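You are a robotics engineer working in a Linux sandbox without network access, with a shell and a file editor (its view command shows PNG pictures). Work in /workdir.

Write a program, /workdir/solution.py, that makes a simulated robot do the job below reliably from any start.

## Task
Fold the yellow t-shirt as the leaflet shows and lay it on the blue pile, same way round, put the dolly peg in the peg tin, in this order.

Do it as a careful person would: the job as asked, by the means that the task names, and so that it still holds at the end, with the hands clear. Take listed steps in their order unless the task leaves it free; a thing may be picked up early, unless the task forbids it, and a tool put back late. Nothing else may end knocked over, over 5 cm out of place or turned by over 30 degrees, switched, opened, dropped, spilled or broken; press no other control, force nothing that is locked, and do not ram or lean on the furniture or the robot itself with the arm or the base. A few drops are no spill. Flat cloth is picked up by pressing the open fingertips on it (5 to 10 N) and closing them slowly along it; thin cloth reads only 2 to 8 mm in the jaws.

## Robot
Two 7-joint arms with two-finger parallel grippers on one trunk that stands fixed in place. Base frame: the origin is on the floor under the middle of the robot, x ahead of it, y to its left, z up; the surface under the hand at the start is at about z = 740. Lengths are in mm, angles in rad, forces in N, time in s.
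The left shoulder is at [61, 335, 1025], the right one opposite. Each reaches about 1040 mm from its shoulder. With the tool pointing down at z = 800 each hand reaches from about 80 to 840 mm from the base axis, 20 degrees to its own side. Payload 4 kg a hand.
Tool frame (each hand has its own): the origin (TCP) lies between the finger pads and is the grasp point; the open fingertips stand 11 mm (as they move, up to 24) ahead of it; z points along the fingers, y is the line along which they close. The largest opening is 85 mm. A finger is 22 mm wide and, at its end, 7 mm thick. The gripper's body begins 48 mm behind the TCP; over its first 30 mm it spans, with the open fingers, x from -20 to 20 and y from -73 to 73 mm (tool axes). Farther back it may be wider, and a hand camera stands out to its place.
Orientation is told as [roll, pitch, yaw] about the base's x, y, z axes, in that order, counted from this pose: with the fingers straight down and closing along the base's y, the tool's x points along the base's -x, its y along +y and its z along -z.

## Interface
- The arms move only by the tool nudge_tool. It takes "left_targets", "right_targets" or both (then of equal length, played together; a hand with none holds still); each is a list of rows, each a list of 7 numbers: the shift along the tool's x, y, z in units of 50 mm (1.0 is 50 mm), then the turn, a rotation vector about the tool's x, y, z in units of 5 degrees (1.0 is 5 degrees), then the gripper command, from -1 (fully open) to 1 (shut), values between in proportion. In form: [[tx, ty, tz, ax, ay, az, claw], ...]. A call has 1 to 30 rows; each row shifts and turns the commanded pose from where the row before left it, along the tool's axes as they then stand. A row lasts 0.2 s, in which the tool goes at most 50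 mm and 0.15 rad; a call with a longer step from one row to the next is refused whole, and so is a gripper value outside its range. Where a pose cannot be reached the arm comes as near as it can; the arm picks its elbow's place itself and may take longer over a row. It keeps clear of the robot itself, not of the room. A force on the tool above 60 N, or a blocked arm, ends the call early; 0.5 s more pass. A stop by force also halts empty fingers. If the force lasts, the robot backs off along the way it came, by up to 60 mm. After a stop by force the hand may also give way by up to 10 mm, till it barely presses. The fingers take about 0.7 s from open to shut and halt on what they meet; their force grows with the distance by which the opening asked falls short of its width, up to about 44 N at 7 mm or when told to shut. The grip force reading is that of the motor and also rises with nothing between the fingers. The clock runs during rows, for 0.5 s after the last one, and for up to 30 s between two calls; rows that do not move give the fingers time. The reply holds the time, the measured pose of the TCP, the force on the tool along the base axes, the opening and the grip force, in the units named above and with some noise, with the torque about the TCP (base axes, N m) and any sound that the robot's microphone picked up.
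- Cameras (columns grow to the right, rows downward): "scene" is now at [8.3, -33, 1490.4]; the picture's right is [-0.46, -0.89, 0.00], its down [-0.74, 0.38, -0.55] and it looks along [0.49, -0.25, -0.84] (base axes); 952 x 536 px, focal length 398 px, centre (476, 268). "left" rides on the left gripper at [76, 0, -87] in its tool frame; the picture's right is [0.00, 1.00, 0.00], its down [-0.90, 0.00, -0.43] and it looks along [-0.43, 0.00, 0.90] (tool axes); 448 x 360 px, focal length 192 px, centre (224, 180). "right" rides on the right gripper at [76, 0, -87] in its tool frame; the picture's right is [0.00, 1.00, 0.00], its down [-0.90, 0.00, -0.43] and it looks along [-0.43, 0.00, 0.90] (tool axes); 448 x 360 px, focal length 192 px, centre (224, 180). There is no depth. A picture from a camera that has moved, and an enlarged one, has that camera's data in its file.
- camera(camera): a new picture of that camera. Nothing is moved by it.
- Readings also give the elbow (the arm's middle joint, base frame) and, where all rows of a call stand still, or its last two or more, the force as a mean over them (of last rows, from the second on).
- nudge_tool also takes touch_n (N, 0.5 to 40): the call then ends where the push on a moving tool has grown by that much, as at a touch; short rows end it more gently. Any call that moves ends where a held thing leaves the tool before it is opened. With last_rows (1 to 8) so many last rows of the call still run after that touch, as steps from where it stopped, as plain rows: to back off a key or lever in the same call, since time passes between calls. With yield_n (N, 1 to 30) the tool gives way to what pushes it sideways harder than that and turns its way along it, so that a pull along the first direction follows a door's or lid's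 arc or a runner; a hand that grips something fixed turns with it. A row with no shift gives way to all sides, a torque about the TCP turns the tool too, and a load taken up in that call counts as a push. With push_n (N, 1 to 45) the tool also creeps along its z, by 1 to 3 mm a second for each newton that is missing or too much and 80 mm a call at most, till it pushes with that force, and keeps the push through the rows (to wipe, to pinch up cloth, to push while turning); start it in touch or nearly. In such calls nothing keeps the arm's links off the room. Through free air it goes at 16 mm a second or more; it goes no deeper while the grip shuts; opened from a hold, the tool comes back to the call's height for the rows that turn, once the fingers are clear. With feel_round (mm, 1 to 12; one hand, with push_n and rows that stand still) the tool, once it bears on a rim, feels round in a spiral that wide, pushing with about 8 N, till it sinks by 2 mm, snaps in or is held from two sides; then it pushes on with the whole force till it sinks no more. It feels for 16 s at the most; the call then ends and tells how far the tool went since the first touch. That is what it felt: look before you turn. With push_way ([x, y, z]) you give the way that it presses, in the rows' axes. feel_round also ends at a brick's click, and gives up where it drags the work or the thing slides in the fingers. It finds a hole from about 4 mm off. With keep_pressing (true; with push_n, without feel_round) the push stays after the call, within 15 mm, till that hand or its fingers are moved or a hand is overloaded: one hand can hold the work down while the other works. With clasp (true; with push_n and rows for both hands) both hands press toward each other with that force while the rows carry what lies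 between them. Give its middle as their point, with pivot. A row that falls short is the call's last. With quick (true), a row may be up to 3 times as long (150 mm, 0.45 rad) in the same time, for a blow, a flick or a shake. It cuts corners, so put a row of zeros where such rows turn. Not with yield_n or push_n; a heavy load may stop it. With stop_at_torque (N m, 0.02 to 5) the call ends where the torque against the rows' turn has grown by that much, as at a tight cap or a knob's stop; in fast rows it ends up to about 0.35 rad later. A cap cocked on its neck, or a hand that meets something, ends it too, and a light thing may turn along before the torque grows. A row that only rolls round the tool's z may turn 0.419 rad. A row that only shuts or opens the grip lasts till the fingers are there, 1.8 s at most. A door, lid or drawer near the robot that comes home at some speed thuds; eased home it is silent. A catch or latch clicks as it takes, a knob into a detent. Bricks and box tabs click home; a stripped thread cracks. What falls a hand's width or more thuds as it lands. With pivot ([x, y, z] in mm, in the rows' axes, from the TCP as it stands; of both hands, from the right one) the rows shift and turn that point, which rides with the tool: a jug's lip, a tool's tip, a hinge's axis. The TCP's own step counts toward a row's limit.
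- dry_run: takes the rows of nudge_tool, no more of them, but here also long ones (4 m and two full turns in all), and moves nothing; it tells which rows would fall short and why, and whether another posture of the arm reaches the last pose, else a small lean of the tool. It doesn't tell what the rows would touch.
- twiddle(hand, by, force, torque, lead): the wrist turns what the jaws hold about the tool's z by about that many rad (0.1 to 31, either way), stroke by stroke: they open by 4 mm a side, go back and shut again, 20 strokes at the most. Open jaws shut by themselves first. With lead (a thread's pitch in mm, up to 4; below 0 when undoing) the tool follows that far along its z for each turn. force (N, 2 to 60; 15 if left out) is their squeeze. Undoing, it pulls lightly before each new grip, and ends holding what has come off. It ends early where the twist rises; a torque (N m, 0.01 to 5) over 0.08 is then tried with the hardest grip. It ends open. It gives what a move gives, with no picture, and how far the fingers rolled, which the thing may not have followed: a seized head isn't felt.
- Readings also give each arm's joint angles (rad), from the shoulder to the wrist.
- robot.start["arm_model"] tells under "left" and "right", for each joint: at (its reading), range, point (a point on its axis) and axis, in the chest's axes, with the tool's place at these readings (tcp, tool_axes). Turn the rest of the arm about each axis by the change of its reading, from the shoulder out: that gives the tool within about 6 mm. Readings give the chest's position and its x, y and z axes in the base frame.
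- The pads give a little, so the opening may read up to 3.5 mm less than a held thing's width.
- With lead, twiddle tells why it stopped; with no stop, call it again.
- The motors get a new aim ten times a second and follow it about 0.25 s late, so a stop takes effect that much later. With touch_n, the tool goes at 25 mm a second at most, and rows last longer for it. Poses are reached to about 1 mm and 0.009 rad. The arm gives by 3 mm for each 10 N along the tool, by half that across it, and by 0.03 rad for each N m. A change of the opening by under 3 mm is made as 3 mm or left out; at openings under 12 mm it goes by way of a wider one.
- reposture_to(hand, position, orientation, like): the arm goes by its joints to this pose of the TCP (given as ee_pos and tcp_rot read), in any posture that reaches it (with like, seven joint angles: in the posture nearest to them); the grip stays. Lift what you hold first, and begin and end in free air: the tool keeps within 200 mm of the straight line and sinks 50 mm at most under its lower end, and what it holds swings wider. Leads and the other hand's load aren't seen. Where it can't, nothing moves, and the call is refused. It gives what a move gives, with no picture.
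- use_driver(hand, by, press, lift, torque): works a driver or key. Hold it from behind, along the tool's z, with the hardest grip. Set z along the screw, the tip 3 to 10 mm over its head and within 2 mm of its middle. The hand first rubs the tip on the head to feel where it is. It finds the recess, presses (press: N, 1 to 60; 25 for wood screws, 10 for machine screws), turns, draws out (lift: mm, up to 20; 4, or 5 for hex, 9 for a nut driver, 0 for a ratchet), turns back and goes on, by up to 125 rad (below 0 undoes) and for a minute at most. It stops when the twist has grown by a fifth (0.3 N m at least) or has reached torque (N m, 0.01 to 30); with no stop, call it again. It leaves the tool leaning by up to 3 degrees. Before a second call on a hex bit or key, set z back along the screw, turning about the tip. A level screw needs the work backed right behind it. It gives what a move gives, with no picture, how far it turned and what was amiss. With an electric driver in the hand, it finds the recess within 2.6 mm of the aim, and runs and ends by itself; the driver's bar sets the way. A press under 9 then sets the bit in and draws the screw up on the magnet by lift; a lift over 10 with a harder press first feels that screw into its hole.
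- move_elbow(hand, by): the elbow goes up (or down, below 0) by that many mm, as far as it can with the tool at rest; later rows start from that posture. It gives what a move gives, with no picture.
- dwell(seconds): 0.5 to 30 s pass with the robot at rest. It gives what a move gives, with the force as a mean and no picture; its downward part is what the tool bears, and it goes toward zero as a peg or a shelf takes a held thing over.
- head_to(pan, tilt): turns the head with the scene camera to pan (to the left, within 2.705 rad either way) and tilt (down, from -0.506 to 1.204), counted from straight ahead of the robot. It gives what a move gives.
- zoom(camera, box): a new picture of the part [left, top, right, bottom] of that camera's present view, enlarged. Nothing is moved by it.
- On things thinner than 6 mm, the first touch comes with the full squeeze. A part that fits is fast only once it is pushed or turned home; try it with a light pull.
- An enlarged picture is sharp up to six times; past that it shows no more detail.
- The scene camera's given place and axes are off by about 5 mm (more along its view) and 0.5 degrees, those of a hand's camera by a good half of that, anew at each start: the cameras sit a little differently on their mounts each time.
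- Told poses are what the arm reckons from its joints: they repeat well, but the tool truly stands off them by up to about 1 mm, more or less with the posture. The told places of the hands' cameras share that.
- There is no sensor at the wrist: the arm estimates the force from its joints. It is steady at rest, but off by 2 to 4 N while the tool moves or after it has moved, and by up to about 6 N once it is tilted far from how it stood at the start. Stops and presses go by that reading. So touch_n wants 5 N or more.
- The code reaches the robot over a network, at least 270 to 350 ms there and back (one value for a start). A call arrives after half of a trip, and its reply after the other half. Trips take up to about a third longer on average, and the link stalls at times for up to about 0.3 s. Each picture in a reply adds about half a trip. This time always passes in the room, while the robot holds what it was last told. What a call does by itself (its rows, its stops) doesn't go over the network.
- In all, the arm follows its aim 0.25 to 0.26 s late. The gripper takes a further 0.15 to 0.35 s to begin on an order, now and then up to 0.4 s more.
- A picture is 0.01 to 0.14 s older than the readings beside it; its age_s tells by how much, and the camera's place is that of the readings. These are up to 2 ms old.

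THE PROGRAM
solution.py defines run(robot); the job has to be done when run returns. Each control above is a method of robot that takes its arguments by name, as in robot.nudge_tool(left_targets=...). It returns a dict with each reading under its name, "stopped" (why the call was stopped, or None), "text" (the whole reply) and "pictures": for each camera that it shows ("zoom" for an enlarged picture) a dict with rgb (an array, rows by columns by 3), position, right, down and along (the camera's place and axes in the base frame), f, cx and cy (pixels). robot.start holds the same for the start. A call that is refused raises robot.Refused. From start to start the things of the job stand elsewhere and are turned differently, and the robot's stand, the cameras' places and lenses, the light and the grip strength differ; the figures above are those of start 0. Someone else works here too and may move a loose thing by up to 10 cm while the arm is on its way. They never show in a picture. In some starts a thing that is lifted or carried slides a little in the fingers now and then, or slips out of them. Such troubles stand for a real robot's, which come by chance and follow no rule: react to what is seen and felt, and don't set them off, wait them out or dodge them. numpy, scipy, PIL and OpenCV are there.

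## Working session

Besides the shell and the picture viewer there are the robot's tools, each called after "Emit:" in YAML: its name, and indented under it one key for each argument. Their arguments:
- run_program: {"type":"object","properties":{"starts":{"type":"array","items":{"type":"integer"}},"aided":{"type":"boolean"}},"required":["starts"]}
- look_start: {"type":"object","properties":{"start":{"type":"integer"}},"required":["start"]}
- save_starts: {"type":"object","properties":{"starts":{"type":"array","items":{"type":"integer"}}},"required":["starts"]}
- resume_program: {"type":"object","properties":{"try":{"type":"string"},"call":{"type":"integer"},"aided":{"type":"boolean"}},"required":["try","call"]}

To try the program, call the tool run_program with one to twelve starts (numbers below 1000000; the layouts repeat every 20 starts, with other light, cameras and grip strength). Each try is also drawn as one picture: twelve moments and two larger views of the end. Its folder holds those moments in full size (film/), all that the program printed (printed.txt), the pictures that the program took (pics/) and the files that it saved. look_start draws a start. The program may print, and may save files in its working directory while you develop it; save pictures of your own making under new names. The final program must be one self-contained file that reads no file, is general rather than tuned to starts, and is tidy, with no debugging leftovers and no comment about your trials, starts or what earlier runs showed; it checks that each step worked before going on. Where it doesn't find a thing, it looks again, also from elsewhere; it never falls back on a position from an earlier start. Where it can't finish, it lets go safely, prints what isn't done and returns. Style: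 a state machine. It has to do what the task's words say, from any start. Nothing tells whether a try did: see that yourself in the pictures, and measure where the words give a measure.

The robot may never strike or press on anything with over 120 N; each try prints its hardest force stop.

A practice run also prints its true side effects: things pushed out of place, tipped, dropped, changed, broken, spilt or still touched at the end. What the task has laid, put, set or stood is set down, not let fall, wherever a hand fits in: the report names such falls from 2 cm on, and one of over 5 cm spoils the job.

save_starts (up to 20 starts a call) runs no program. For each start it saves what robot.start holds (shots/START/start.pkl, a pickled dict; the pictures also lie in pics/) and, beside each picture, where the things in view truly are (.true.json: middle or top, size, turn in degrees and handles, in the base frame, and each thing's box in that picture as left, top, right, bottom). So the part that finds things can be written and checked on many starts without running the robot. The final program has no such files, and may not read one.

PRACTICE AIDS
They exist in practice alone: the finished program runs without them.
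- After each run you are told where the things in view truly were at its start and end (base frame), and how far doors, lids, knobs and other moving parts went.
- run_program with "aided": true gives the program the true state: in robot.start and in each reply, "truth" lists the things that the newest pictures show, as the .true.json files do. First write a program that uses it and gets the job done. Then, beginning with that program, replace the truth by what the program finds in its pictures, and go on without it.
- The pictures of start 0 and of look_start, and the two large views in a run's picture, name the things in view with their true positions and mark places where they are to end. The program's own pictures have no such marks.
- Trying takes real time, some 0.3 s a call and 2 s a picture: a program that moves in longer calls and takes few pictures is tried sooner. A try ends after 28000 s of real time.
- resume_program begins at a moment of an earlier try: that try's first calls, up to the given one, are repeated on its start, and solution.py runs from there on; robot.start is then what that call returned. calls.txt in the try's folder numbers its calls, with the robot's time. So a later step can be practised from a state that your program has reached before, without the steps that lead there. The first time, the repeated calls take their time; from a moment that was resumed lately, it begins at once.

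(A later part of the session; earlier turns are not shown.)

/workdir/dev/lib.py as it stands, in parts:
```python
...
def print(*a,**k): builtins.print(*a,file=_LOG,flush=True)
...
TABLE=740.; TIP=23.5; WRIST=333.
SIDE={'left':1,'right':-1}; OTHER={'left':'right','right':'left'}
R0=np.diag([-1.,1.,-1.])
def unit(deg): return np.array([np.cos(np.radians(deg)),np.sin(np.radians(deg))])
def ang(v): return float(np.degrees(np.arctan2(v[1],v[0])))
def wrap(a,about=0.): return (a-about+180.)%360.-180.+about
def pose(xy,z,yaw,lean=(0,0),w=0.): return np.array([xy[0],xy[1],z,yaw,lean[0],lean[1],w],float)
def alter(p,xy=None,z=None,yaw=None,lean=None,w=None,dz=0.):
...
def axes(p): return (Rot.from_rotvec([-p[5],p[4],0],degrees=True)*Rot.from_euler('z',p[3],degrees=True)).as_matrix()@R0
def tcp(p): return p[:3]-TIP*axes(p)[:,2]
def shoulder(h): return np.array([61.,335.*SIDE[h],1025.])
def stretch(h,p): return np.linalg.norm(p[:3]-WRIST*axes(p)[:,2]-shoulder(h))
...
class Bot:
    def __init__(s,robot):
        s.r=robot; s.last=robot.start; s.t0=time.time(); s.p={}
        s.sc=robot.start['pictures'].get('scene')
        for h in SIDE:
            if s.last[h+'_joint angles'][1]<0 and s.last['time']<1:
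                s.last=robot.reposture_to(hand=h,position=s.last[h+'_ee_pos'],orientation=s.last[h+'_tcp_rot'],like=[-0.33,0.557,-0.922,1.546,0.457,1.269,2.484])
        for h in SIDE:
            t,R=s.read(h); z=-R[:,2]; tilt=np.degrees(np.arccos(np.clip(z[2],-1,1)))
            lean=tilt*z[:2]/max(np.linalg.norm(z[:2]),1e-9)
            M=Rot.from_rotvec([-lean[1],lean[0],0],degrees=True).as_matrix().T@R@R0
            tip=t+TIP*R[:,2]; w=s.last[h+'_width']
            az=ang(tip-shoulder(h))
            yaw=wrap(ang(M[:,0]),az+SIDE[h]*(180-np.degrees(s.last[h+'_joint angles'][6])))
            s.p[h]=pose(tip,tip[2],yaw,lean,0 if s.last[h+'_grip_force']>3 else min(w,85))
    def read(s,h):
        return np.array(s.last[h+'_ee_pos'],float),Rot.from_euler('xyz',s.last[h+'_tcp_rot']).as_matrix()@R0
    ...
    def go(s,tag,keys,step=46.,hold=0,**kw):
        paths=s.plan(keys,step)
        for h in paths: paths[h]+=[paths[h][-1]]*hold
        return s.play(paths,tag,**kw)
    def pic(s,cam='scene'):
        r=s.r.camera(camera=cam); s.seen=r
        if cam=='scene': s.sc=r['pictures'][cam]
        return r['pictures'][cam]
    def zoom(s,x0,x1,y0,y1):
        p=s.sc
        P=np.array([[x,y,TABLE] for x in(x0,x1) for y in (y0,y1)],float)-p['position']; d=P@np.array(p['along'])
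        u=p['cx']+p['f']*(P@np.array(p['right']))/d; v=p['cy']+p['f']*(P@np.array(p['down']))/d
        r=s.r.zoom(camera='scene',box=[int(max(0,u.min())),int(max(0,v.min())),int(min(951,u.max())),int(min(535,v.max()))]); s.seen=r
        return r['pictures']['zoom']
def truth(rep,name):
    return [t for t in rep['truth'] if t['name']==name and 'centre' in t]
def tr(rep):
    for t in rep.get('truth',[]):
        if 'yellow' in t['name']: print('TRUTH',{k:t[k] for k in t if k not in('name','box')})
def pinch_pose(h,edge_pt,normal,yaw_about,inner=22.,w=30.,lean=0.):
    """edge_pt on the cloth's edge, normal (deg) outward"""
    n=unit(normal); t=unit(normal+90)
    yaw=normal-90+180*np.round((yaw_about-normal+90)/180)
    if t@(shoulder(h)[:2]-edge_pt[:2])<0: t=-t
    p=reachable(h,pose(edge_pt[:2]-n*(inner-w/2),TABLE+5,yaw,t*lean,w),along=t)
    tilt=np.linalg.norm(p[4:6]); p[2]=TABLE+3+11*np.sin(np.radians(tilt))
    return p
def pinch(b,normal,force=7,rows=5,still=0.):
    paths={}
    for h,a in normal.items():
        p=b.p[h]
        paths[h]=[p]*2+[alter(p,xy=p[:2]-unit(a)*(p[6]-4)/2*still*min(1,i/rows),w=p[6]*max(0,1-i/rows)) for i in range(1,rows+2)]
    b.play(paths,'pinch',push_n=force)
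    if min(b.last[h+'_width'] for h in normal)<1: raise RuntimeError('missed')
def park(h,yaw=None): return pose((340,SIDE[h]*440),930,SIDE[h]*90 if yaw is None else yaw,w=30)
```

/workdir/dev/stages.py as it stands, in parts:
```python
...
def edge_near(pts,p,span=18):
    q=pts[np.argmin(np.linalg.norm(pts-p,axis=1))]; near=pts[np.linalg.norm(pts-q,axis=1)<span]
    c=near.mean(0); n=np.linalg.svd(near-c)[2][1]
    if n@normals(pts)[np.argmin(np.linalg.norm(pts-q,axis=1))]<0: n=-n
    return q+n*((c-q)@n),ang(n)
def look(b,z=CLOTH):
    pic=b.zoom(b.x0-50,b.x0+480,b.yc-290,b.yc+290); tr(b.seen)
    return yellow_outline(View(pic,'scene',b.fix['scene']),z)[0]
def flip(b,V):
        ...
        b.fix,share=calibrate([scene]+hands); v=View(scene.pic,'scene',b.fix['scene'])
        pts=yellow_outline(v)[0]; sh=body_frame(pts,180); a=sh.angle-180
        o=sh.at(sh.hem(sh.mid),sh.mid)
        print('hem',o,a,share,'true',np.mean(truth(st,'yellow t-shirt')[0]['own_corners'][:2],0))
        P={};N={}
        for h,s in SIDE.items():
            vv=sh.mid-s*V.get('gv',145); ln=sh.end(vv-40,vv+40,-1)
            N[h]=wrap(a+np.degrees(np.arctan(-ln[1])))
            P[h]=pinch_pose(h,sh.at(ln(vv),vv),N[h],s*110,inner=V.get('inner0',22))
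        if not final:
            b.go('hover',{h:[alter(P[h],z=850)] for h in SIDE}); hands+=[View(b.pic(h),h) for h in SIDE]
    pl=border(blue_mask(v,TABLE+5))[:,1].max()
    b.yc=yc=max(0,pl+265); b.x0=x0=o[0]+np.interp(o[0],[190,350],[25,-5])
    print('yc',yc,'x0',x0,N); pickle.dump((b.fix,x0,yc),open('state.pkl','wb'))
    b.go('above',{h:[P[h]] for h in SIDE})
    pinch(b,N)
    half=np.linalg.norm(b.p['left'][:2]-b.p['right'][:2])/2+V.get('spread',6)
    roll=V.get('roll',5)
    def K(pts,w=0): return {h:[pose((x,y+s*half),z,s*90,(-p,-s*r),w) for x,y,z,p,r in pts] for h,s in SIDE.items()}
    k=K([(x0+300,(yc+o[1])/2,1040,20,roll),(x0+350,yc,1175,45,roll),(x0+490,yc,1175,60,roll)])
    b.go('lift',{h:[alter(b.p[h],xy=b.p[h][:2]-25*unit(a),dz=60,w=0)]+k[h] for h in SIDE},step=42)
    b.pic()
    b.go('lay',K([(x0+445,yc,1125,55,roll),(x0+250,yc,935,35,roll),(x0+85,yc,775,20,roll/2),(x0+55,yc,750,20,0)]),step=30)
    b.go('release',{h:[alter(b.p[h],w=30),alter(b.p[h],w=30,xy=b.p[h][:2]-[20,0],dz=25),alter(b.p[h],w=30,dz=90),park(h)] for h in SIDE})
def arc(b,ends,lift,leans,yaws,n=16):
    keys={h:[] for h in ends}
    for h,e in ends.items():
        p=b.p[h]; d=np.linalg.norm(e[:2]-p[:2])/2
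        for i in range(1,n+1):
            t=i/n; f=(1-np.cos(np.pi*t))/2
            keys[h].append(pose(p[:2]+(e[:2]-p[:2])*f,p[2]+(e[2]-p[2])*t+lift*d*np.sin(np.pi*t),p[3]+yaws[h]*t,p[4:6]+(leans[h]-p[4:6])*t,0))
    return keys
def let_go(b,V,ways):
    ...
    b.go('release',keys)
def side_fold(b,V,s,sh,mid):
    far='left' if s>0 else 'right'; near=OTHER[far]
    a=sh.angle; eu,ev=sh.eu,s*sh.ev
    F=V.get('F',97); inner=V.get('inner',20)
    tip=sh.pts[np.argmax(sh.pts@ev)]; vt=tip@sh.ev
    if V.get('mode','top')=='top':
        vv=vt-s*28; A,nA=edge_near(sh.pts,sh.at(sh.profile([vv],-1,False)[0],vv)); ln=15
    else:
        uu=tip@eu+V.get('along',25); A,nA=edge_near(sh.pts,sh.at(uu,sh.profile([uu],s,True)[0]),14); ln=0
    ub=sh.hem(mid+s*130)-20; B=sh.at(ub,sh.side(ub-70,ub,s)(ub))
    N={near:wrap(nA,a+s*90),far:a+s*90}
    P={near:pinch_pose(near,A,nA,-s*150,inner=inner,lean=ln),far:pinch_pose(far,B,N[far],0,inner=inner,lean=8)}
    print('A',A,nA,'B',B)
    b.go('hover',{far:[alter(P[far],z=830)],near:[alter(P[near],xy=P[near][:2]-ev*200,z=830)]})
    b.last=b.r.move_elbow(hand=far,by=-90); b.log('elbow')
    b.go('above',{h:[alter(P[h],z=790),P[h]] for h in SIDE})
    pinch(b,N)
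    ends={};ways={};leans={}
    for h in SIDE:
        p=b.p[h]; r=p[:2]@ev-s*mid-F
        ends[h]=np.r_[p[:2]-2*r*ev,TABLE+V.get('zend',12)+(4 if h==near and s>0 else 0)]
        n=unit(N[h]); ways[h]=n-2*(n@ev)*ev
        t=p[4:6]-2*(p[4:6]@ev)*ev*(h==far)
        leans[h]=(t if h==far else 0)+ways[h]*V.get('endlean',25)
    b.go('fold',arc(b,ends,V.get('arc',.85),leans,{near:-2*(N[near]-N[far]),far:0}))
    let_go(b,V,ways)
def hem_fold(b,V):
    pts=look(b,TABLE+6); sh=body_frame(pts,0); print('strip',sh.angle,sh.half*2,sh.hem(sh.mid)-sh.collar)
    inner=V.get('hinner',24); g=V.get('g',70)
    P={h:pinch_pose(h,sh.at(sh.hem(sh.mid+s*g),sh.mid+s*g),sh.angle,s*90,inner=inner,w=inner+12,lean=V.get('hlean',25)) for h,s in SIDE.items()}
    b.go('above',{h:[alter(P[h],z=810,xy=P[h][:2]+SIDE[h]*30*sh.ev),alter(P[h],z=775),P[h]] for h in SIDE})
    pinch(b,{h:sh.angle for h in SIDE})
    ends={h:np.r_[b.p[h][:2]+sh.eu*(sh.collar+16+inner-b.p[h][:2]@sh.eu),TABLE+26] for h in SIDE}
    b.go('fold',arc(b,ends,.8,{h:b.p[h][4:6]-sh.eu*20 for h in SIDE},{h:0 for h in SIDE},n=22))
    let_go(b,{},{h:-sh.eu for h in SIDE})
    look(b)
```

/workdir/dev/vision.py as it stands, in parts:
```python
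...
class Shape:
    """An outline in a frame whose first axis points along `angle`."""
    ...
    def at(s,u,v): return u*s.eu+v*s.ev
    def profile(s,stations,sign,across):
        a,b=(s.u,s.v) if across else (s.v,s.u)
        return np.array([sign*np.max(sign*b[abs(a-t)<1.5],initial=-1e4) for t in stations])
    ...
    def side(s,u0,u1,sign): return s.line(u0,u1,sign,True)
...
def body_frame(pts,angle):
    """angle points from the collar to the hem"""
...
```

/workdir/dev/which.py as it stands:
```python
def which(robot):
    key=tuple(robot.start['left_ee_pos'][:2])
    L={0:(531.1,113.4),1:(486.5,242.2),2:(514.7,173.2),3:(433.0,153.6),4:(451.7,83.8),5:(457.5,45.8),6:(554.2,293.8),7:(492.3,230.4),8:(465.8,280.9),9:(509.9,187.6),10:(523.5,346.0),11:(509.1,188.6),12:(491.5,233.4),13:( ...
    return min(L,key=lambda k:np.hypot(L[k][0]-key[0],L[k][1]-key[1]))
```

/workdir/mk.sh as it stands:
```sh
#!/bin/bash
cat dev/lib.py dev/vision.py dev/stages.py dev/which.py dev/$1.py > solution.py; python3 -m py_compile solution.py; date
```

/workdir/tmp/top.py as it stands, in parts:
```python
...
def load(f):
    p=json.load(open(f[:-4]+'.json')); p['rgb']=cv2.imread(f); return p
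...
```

View /workdir/tmp/a.png

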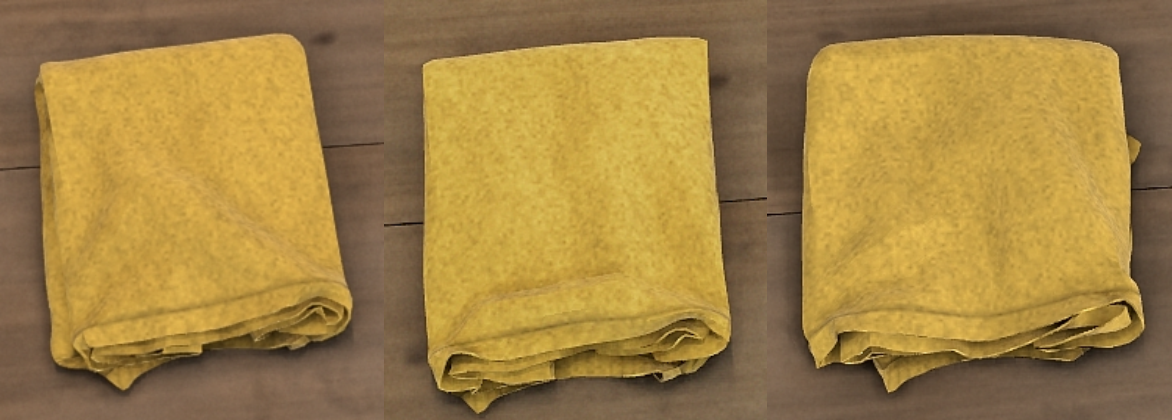

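View /workdir/runs/009_start19/film.png

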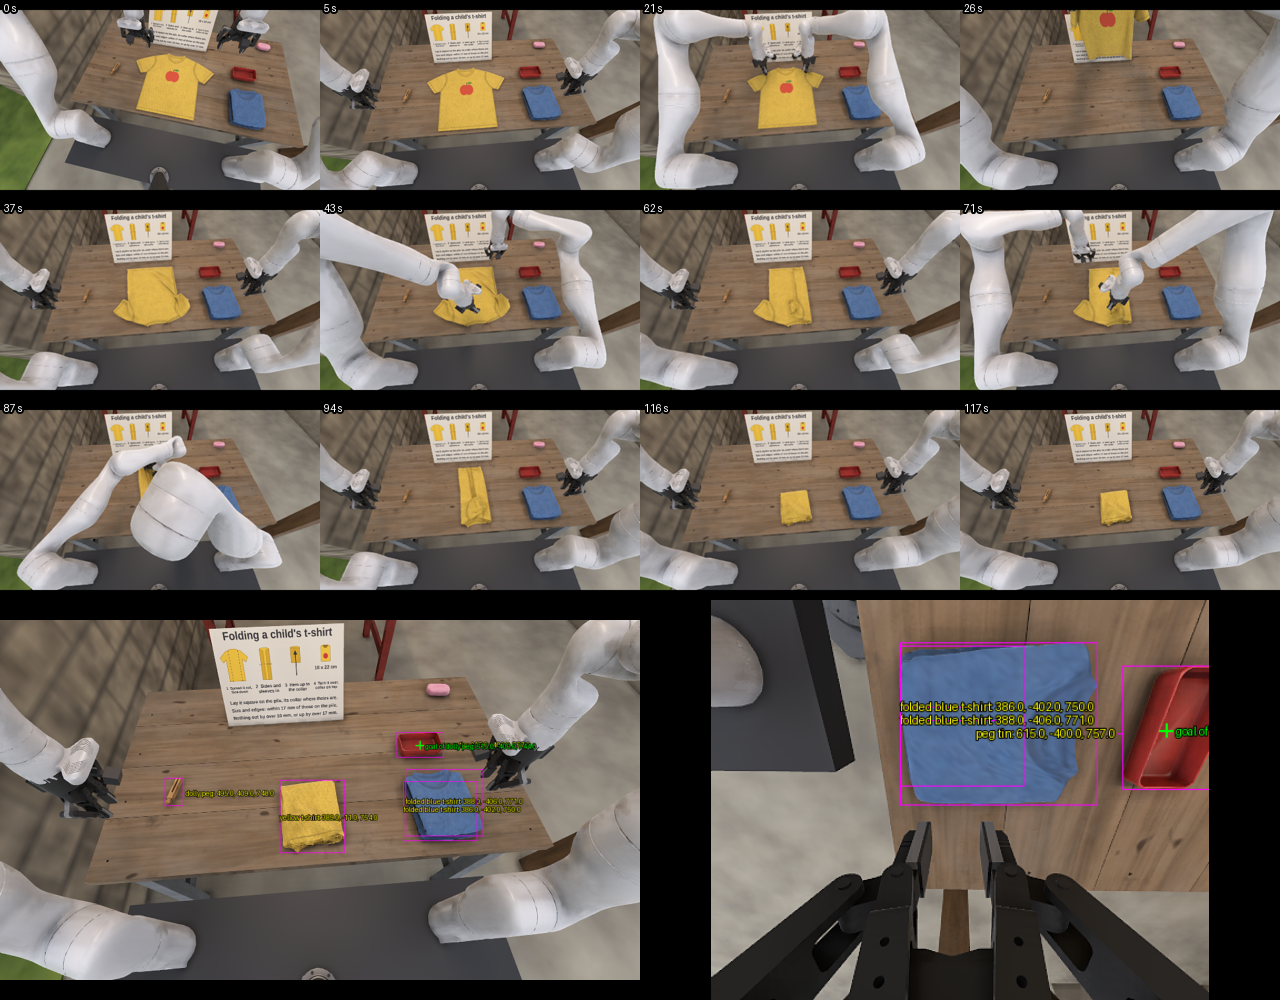

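```bash
cd /workdir && python3 - <<'E'
import json,numpy as np
L={}
for k in range(20):
    T=json.load(open(f'shots/{k}/pics/000_scene.true.json'))['things']
    sh=[t for t in T if 'yellow' in t['name']][0]; o=np.mean(sh['own_corners'][:2],0)
    p=max([t for t in T if 'blue' in t['name']],key=lambda t:t['centre'][2]); peg=[t for t in T if 'dolly' in t['name']]
    tin=[t for t in T if 'tin' in t['name'] and 'centre' in t][0]
    L[k]=(round(o[0]),round(o[1]),p['centre'][0],p['centre'][1],p['yaw']+90)
    print(k,L[k],peg[0]['centre'][:2] if peg else None,tin['centre'][:2],'dL',round(np.hypot(p['centre'][0]+130-61,p['centre'][1]+65-335)))
print(L)
E
```

```text
0 (310, -58, 457.0, -426.0, 7.0) [459.0, 180.0] [665.0, -450.0] dL 872
1 (241, 39, 383.0, -426.0, 1.0) [427.0, 313.0] [565.0, -400.0] dL 830
2 (204, -6, 368.0, -362.0, -9.0) [455.0, 287.0] [565.0, -400.0] dL 768
3 (347, -26, 459.0, -515.0, 4.0) [383.0, 363.0] [665.0, -500.0] dL 946
4 (220, -45, 360.0, -410.0, -13.0) [300.0, 179.0] [565.0, -450.0] dL 804
5 (302, -112, 406.0, -457.0, -14.0) [392.0, 236.0] [615.0, -500.0] dL 868
6 (238, 38, 339.0, -274.0, -3.0) [292.0, 329.0] [565.0, -350.0] dL 680
7 (299, 36, 388.0, -339.0, -3.0) [452.0, 417.0] [615.0, -400.0] dL 761
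8 (208, 76, 378.0, -365.0, -2.0) [435.0, 383.0] [565.0, -350.0] dL 777
9 (252, 58, 403.0, -415.0, -10.0) [285.0, 287.0] [615.0, -400.0] dL 832
10 (312, 120, 438.0, -332.0, 1.0) [463.0, 517.0] [665.0, -350.0] dL 787
11 (326, -62, 473.0, -412.0, 12.0) [468.0, 286.0] [665.0, -450.0] dL 871
12 (204, -4, 334.0, -346.0, 2.0) [317.0, 403.0] [565.0, -400.0] dL 736
13 (210, 43, 366.0, -313.0, 15.0) [304.0, 363.0] [565.0, -350.0] dL 727
14 (319, -92, 439.0, -575.0, 2.0) [383.0, 164.0] [665.0, -550.0] dL 986
15 (235, 60, 367.0, -334.0, 21.0) [367.0, 401.0] [565.0, -350.0] dL 745
16 (227, -38, 366.0, -467.0, -11.0) [391.0, 320.0] [565.0, -450.0] dL 856
17 (188, 74, 352.0, -393.0, -4.0) [327.0, 361.0] [565.0, -350.0] dL 785
18 (266, -8, 380.0, -356.0, 0.0) [459.0, 395.0] [615.0, -400.0] dL 770
19 (252, 36, 388.0, -406.0, 2.0) [495.0, 409.0] [615.0, -400.0] dL 816
{0: (310, -58, 457.0, -426.0, 7.0), 1: (241, 39, 383.0, -426.0, 1.0), 2: (204, -6, 368.0, -362.0, -9.0), 3: (347, -26, 459.0, -515.0, 4.0), 4: (220, -45, 360.0, -410.0, -13.0), 5: (302, -112, 406.0, -457.0, -14.0), 6: (238, 38, 339.0, -274.0, -3.0), 7: (299, 36, 388.0, -339.0, -3.0), 8: (208, 76, 378.0, -365.0, -2.0), 9: (252, 58, 403.0, -415.0, -10.0), 10: (312, 120, 438.0, -332.0, 1.0), 11: (326, -62, 473.0, -412.0, 12.0), 12: (204, -4, 334.0, -346.0, 2.0), 13: (210, 43, 366.0, -313.0, 15.0), 14: (319, -92, 439.0, -575.0, 2.0), 15: (235, 60, 367.0, -334.0, 21.0), 16: (227, -38, 366.0, -467.0, -11.0), 17: (188, 74, 352.0, -393.0, -4.0), 18: (266, -8, 380.0, -356.0, 0.0), 19: (252, 36, 388.0, -406.0, 2.0)}
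```

```bash
cd /workdir && python3 - <<'E'
s=open('dev/lib.py').read()
s=s.replace("def tcp(p): return p[:3]-TIP*axes(p)[:,2]","""ZOFF=np.zeros(3)
def tcp(p): return p[:3]+ZOFF-TIP*axes(p)[:,2]
def from_axes(tip,R,about,w):
    z=-R[:,2]; tilt=np.degrees(np.arccos(np.clip(z[2],-1,1)))
    lean=tilt*z[:2]/max(np.linalg.norm(z[:2]),1e-9)
    M=Rot.from_rotvec([-lean[1],lean[0],0],degrees=True).as_matrix().T@R@R0
    return pose(tip,tip[2],wrap(ang(M[:,0]),about),lean,w)
def tipped(p,lean):
    return from_axes(p[:3],Rot.from_rotvec([-lean[1],lean[0],0],degrees=True).as_matrix()@axes(p),p[3],p[6])""")
s=s.replace("""def pinch(b,normal,force=7,rows=5,still=0.):
    paths={}""","""def pinch(b,normal,force=7,rows=5,still=0.):
    if ZOFF[2]: 
        for h in normal: b.p[h]=alter(b.p[h],w=0)
        return
    paths={}""")
s=s.replace("return pose((340,SIDE[h]*440),930,","return pose((400,SIDE[h]*500),880,")
open('dev/lib.py','w').write(s)

s=open('dev/stages.py').read()
s=s.replace("inner=V.get('inner0',22))","inner=V.get('i0',(32,34))[0],w=V.get('i0',(32,34))[1])").replace("    pinch(b,N)\n    half=","    pinch(b,N,force=V.get('force',7),still=V.get('still',0))\n    half=")
i=s.index("def side_fold")
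s=s[:i]+'''def side_fold(b,V,s,sh,mid):
    far='left' if s>0 else 'right'; near=OTHER[far]
    a=sh.angle; eu,ev=sh.eu,s*sh.ev
    F=V.get('F',105); inner,w=V.get('i1',(28,32))
    tip=sh.pts[np.argmax(sh.pts@ev)]; vt=tip@sh.ev
    vv=vt-s*V.get('back',30); A,nA=edge_near(sh.pts,sh.at(sh.profile([vv],-1,False)[0],vv))
    ub=sh.hem(mid+s*130)-24; B=sh.at(ub,sh.side(ub-70,ub,s)(ub))
    N={near:wrap(nA,a+s*90),far:a+s*90}
    P={near:pinch_pose(near,A,nA,-s*150,inner=inner,w=w,lean=V.get('nlean',25)),far:pinch_pose(far,B,N[far],0,inner=inner,w=w,lean=8)}
    print('A',A,nA,'B',B)
    b.go('hover',{far:[alter(P[far],z=830)],near:[alter(P[near],xy=P[near][:2]-ev*200,z=830)]})
    b.go('above',{h:[alter(P[h],z=785),P[h]] for h in SIDE})
    pinch(b,N,force=V.get('force',7),still=V.get('still',0))
    ends={};ways={};leans={}
    for h in SIDE:
        p=b.p[h]; r=p[:2]@ev-s*mid-F
        ends[h]=np.r_[p[:2]-2*r*ev,TABLE+V.get('zend',12)+(4 if h==near and s>0 else 0)]
        n=unit(N[h]); ways[h]=n-2*(n@ev)*ev
        leans[h]=(p[4:6]-2*(p[4:6]@ev)*ev if h==far else 0)+ways[h]*V.get('endlean',40)
    b.go('fold',arc(b,ends,V.get('arc',.8),leans,{near:-2*(N[near]-N[far]),far:0}))
    let_go(b,V,ways)
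def hem_fold(b,V):
    pts=look(b,TABLE+6); sh=body_frame(pts,0); print('strip',sh.angle,sh.half*2,sh.hem(sh.mid)-sh.collar)
    inner,w=V.get('i2',(28,36)); g=sh.half-V.get('g',20)
    P={h:pinch_pose(h,sh.at(sh.hem(sh.mid+s*g),sh.mid+s*g),sh.angle,s*90,inner=inner,w=w,lean=V.get('hlean',20)) for h,s in SIDE.items()}
    b.go('above',{h:[alter(P[h],z=810,xy=P[h][:2]+SIDE[h]*30*sh.ev),alter(P[h],z=775),P[h]] for h in SIDE})
    pinch(b,{h:sh.angle for h in SIDE},force=V.get('force',7),still=V.get('still',0))
    ends={h:np.r_[b.p[h][:2]+sh.eu*(sh.collar+V.get('short',22)+inner-b.p[h][:2]@sh.eu),TABLE+26] for h in SIDE}
    b.go('fold',arc(b,ends,.8,{h:b.p[h][4:6]-sh.eu*V.get('hend',25) for h in SIDE},{h:0 for h in SIDE},n=22))
    let_go(b,{},{h:-sh.eu for h in SIDE})
def box_frame(pts,angle):
    for _ in range(3):
        sh=Shape(pts,angle); u0,u1=np.percentile(sh.u,[8,92])
        angle+=np.degrees(np.arctan(np.mean([sh.side(u0+25,u1-25,k)[1] for k in(1,-1)])))
    sh=Shape(pts,angle); u0,u1=np.percentile(sh.u,[8,92])
    e=[sh.side(u0+25,u1-25,k)((u0+u1)/2) for k in(1,-1)]
    sh.mid=np.mean(e); sh.half=e[0]-sh.mid
    sh.far=sh.end(sh.mid-.7*sh.half,sh.mid+.7*sh.half,1); sh.near=sh.end(sh.mid-.7*sh.half,sh.mid+.7*sh.half,-1)
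    return sh
def pile_truth(b):
    p=max(truth(b.first,'folded blue t-shirt'),key=lambda t:t['centre'][2]); return np.array(p['centre'][:2]),p['yaw']+90
def turn_over(b,V):
    sh=box_frame(look(b,TABLE+14),0); L=sh.far(sh.mid)-sh.near(sh.mid); print('pack',sh.angle,sh.half*2,L)
    c,pa=pile_truth(b); pu,pv=unit(pa),unit(pa+90); top=TABLE+42
    inner,w=V.get('i3',(40,50))
    offs={'right':0} if V.get('one') else {h:s*(sh.half-V.get('g3',28)) for h,s in SIDE.items()}
    hang=L+V.get('hang',12)
    def K(h,u,z,pitch,w=0): return tipped(pose(c+pu*u+pv*offs[h],z,SIDE[h]*90+pa,pv*roll[h],w),pu*pitch)
    end=-114+V.get('uend',14); land=end+hang+V.get('drag',15)
    roll={}
    for h in offs:
        cand=sorted(range(-55,56,5),key=abs) if V.get('one') else range(SIDE[h]*15,SIDE[h]*61,SIDE[h]*5)
        for roll[h] in cand:
            if stretch(h,K(h,end,top+12,-V.get('pend',10)))>275 and stretch(h,K(h,land,top+hang,-20))<712: break
    print('roll',roll)
    P={}
    for h in offs:
        v=sh.mid+offs[h]; P[h]=pose(sh.at(sh.far(v)-inner+w/2,v),TABLE+8+11*np.sin(np.radians(abs(roll[h]))),SIDE[h]*90+sh.angle,sh.ev*roll[h],w)
    b.go('above',{h:[alter(P[h],z=820,xy=P[h][:2]+SIDE[h]*30*sh.ev*(len(offs)-1)),alter(P[h],z=790),P[h]] for h in offs})
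    pinch(b,{h:sh.angle for h in offs},force=V.get('f3',9),still=V.get('still',0))
    up=top+hang+25
    b.go('lift',{h:[alter(b.p[h],xy=b.p[h][:2]-sh.eu*40,z=850),alter(b.p[h],xy=b.p[h][:2]-sh.eu*40,z=up)] for h in offs},step=35)
    b.pic()
    b.go('carry',{h:[K(h,land+10,up,-10)] for h in offs},step=35,hold=4)
    b.pic()
    ks=[(land,top+hang-10,-20),(end+V.get('drag',15)+35,top+40,-V.get('pend',10)),(end+10,top+16,-V.get('pend',10)),(end,top+12,-V.get('pend',10))]
    b.go('lay',{h:[K(h,*k) for k in ks] for h in offs},step=20)
    b.pic()
    b.go('release',{h:[alter(b.p[h],w=40),alter(b.p[h],w=40,dz=45),alter(b.p[h],w=40,dz=100),pose((420,SIDE[h]*(400 if h=='left' else 20)),900,SIDE[h]*90,w=30)] if h=='left' or len(offs)==1 else [alter(b.p[h],w=40),alter(b.p[h],w=40,dz=45),alter(b.p[h],w=40,dz=100)] for h in offs})
    b.go('away',{'right':[pose((480,-720),900,-90,(0,-10),w=30)]})
    b.last=b.r.head_to(pan=-.6,tilt=1.0); b.pic()
    b.zoom(c[0]-160,c[0]+160,c[1]-150,c[1]+150); tr(b.seen); print('PILE',c,pa)
'''
open('dev/stages.py','w').write(s)
s=open('dev/lib.py').read()
s=s.replace("s.r=robot; s.last=robot.start;","s.r=robot; s.first=s.last=robot.start;")
open('dev/lib.py','w').write(s)
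E
cat > dev/m1.py <<'E'
LAY={0: (310, -58, 457.0, -426.0, 7.0), 1: (241, 39, 383.0, -426.0, 1.0), 2: (204, -6, 368.0, -362.0, -9.0), 3: (347, -26, 459.0, -515.0, 4.0), 4: (220, -45, 360.0, -410.0, -13.0), 5: (302, -112, 406.0, -457.0, -14.0), 6: (238, 38, 339.0, -274.0, -3.0), 7: (299, 36, 388.0, -339.0, -3.0), 8: (208, 76, 378.0, -365.0, -2.0), 9: (252, 58, 403.0, -415.0, -10.0), 10: (312, 120, 438.0, -332.0, 1.0), 11: (326, -62, 473.0, -412.0, 12.0), 12: (204, -4, 334.0, -346.0, 2.0), 13: (210, 43, 366.0, -313.0, 15.0), 14: (319, -92, 439.0, -575.0, 2.0), 15: (235, 60, 367.0, -334.0, 21.0), 16: (227, -38, 366.0, -467.0, -11.0), 17: (188, 74, 352.0, -393.0, -4.0), 18: (266, -8, 380.0, -356.0, 0.0), 19: (252, 36, 388.0, -406.0, 2.0)}
def dense(P):
    P=np.array(P,float); return np.concatenate([np.linspace(a,c,int(np.linalg.norm(a-c))+1,endpoint=False) for a,c in zip(P,np.roll(P,-1,0))])
def run(robot):
    global look,pile_truth
    b=Bot(robot); k=which(robot); ZOFF[2]=40
    b.pic=lambda *a:None; b.zoom=lambda *a:None; b.seen={}
    H=[(0,163),(258,163),(247,203),(340,255),(406,140),(440,55),(432,0)]
    home={'left':[-0.33,0.557,-0.922,1.546,0.457,1.269,2.484]}
    for lay in {3:[3,14,17,12,6],10:[10,0,13,15,2],11:[11,5,4,8,16],14:[7,9,1,18,19]}[k]:
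        ox,oy,px,py,pa=LAY[lay]; x0=ox+np.interp(ox,[190,350],[25,-5]); yc=max(0,py+5+95*np.cos(np.radians(pa))+115*abs(np.sin(np.radians(pa)))+265)
        pile_truth=lambda b:(np.array([px,py]),pa)
        shirt=Shape(dense([(x0+446-u,yc+v) for u,v in H+[(u,-v) for u,v in H[-2::-1]]]),0); shirt=body_frame(shirt.pts,0)
        def strip(L): return lambda b,z:dense([(x0+5,yc-92),(x0+L,yc-92),(x0+L,yc+92),(x0+5,yc+92)])
        for name in('r','l','hem','two','one'):
            print('STAGE',lay,name)
            try:
                b.go('park',{h:[alter(b.p[h],z=850),park(h)] for h in SIDE})
                if name in'rl': side_fold(b,{},{'r':-1,'l':1}[name],shirt,shirt.mid)
                elif name=='hem': look=strip(446); hem_fold(b,{})
                else: look=strip(225); turn_over(b,{'one':name=='one'})
            except Exception as e:
                print('FAILED',lay,name,repr(e))
                for h in SIDE:
                    t,R=b.read(h); b.p[h]=from_axes(t+TIP*R[:,2]-ZOFF,R,b.p[h][3],30)
                for h in SIDE:
                    try: b.go('park',{h:[park(h)]})
                    except Exception:
                        p=park(h); b.last=robot.reposture_to(hand=h,position=list(tcp(p)),orientation=list(Rot.from_matrix(axes(p)@R0).as_euler('xyz')),like=[-.6,.4,-.3,2,.1,.8,1.9]); b.p[h]=p
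E
./mk.sh m1; python3 tmp/fake.py 3; grep -E "FAILED|roll" tmp/log.txt
```

```text
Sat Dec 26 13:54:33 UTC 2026
3 499.60000000000025 ok
roll {'left': 55, 'right': -15}
roll {'right': 0}
roll {'left': 60, 'right': -15}
roll {'right': 0}
roll {'left': 20, 'right': -25}
roll {'right': -40}
roll {'left': 15, 'right': -30}
roll {'right': -45}
roll {'left': 15, 'right': -50}
roll {'right': 30}
```

Emit:
run_program:
  starts: [3,10,11,14]

```text
start 3: the program ran to its end; ended at 559 s after 156 calls; force stops 0; side effects: none; picture: runs/010_start3/film.png
truly, at the start (base frame, mm): yellow t-shirt middle [578.0, -29.0, 742.0], its own corners (two of the hem, then the upper outer ends) [[349.0, 140.0, 742.0], [345.0, -193.0, 742.0], [690.0, -283.0, 743.0], [696.0, 222.0, 743.0]], the middle of its top edge [781.0, -32.0, 742.0], 100% lying open; dolly peg middle [383.0, 363.0, 748.0], turned -162.0 degrees; peg tin top [665.0, -500.0, 744.0], turned -90.0 degrees; folded blue t-shirt middle [459.0, -515.0, 771.0], turned -86.0 degrees; folded blue t-shirt middle [460.0, -509.0, 750.0], turned -88.0 degrees; peg tin middle [665.0, -500.0, 757.0], turned -90.0 degrees
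truly, at the end (base frame, mm): yellow t-shirt middle [578.0, -29.0, 742.0], its own corners (two of the hem, then the upper outer ends) [[349.0, 140.0, 742.0], [345.0, -193.0, 742.0], [690.0, -283.0, 743.0], [696.0, 222.0, 743.0]], the middle of its top edge [781.0, -32.0, 742.0], 100% lying open; dolly peg middle [383.0, 363.0, 748.0], turned -162.0 degrees; peg tin top [665.0, -500.0, 744.0], turned -90.0 degrees; folded blue t-shirt middle [459.0, -515.0, 771.0], turned -86.0 degrees; folded blue t-shirt middle [460.0, -509.0, 750.0], turned -88.0 degrees; peg tin middle [665.0, -500.0, 757.0], turned -90.0 degrees

start 10: the program ran to its end; ended at 507 s after 149 calls; force stops 0; side effects: none; picture: runs/010_start10/film.png
truly, at the start (base frame, mm): yellow t-shirt middle [544.0, 109.0, 742.0], its own corners (two of the hem, then the upper outer ends) [[321.0, 287.0, 742.0], [304.0, -46.0, 742.0], [646.0, -149.0, 743.0], [671.0, 355.0, 743.0]], the middle of its top edge [747.0, 98.0, 742.0], 100% lying open; dolly peg middle [463.0, 517.0, 748.0], turned 81.0 degrees; peg tin top [665.0, -350.0, 744.0], turned -90.0 degrees; folded blue t-shirt middle [438.0, -332.0, 771.0], turned -89.0 degrees; folded blue t-shirt middle [436.0, -329.0, 750.0], turned -92.0 degrees; peg tin middle [665.0, -350.0, 757.0], turned -90.0 degrees
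truly, at the end (base frame, mm): yellow t-shirt middle [544.0, 109.0, 742.0], its own corners (two of the hem, then the upper outer ends) [[321.0, 287.0, 742.0], [304.0, -46.0, 742.0], [646.0, -149.0, 743.0], [671.0, 355.0, 743.0]], the middle of its top edge [747.0, 98.0, 742.0], 100% lying open; dolly peg middle [463.0, 517.0, 748.0], turned 81.0 degrees; peg tin top [665.0, -350.0, 744.0], turned -90.0 degrees; folded blue t-shirt middle [438.0, -332.0, 771.0], turned -89.0 degrees; folded blue t-shirt middle [436.0, -329.0, 750.0], turned -92.0 degrees; peg tin middle [665.0, -350.0, 757.0], turned -90.0 degrees

start 11: the program ran to its end; ended at 505 s after 150 calls; force stops 0; side effects: none; picture: runs/010_start11/film.png
truly, at the start (base frame, mm): yellow t-shirt middle [555.0, -24.0, 742.0], its own corners (two of the hem, then the upper outer ends) [[299.0, 102.0, 742.0], [354.0, -226.0, 742.0], [709.0, -254.0, 743.0], [627.0, 243.0, 743.0]], the middle of its top edge [755.0, 9.0, 742.0], 100% lying open; dolly peg middle [468.0, 286.0, 748.0], turned -115.0 degrees; peg tin top [665.0, -450.0, 744.0], turned -90.0 degrees; folded blue t-shirt middle [473.0, -412.0, 771.0], turned -78.0 degrees; folded blue t-shirt middle [472.0, -403.0, 750.0], turned -81.0 degrees; peg tin middle [665.0, -450.0, 757.0], turned -90.0 degrees
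truly, at the end (base frame, mm): yellow t-shirt middle [555.0, -24.0, 742.0], its own corners (two of the hem, then the upper outer ends) [[299.0, 102.0, 742.0], [354.0, -226.0, 742.0], [709.0, -254.0, 743.0], [627.0, 243.0, 743.0]], the middle of its top edge [755.0, 9.0, 742.0], 100% lying open; dolly peg middle [468.0, 286.0, 748.0], turned -115.0 degrees; peg tin top [665.0, -450.0, 744.0], turned -90.0 degrees; folded blue t-shirt middle [473.0, -412.0, 771.0], turned -78.0 degrees; folded blue t-shirt middle [472.0, -403.0, 750.0], turned -81.0 degrees; peg tin middle [665.0, -450.0, 757.0], turned -90.0 degrees

start 14: the program ran to its end; ended at 377 s after 118 calls; force stops 0; side effects: none; picture: runs/010_start14/film.png
truly, at the start (base frame, mm): yellow t-shirt middle [549.0, -119.0, 742.0], its own corners (two of the hem, then the upper outer ends) [[338.0, 73.0, 742.0], [300.0, -257.0, 742.0], [634.0, -383.0, 743.0], [692.0, 119.0, 743.0]], the middle of its top edge [751.0, -142.0, 742.0], 100% lying open; dolly peg middle [383.0, 164.0, 748.0], turned 134.0 degrees; peg tin top [665.0, -550.0, 744.0], turned -90.0 degrees; folded blue t-shirt middle [439.0, -575.0, 771.0], turned -88.0 degrees; folded blue t-shirt middle [437.0, -571.0, 750.0], turned -91.0 degrees; peg tin middle [665.0, -550.0, 757.0], turned -90.0 degrees
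truly, at the end (base frame, mm): yellow t-shirt middle [549.0, -119.0, 742.0], its own corners (two of the hem, then the upper outer ends) [[338.0, 73.0, 742.0], [300.0, -257.0, 742.0], [634.0, -383.0, 743.0], [692.0, 119.0, 743.0]], the middle of its top edge [751.0, -142.0, 742.0], 100% lying open; dolly peg middle [383.0, 164.0, 748.0], turned 134.0 degrees; peg tin top [665.0, -550.0, 744.0], turned -90.0 degrees; folded blue t-shirt middle [439.0, -575.0, 771.0], turned -88.0 degrees; folded blue t-shirt middle [437.0, -571.0, 750.0], turned -91.0 degrees; peg tin middle [665.0, -550.0, 757.0], turned -90.0 degrees
```

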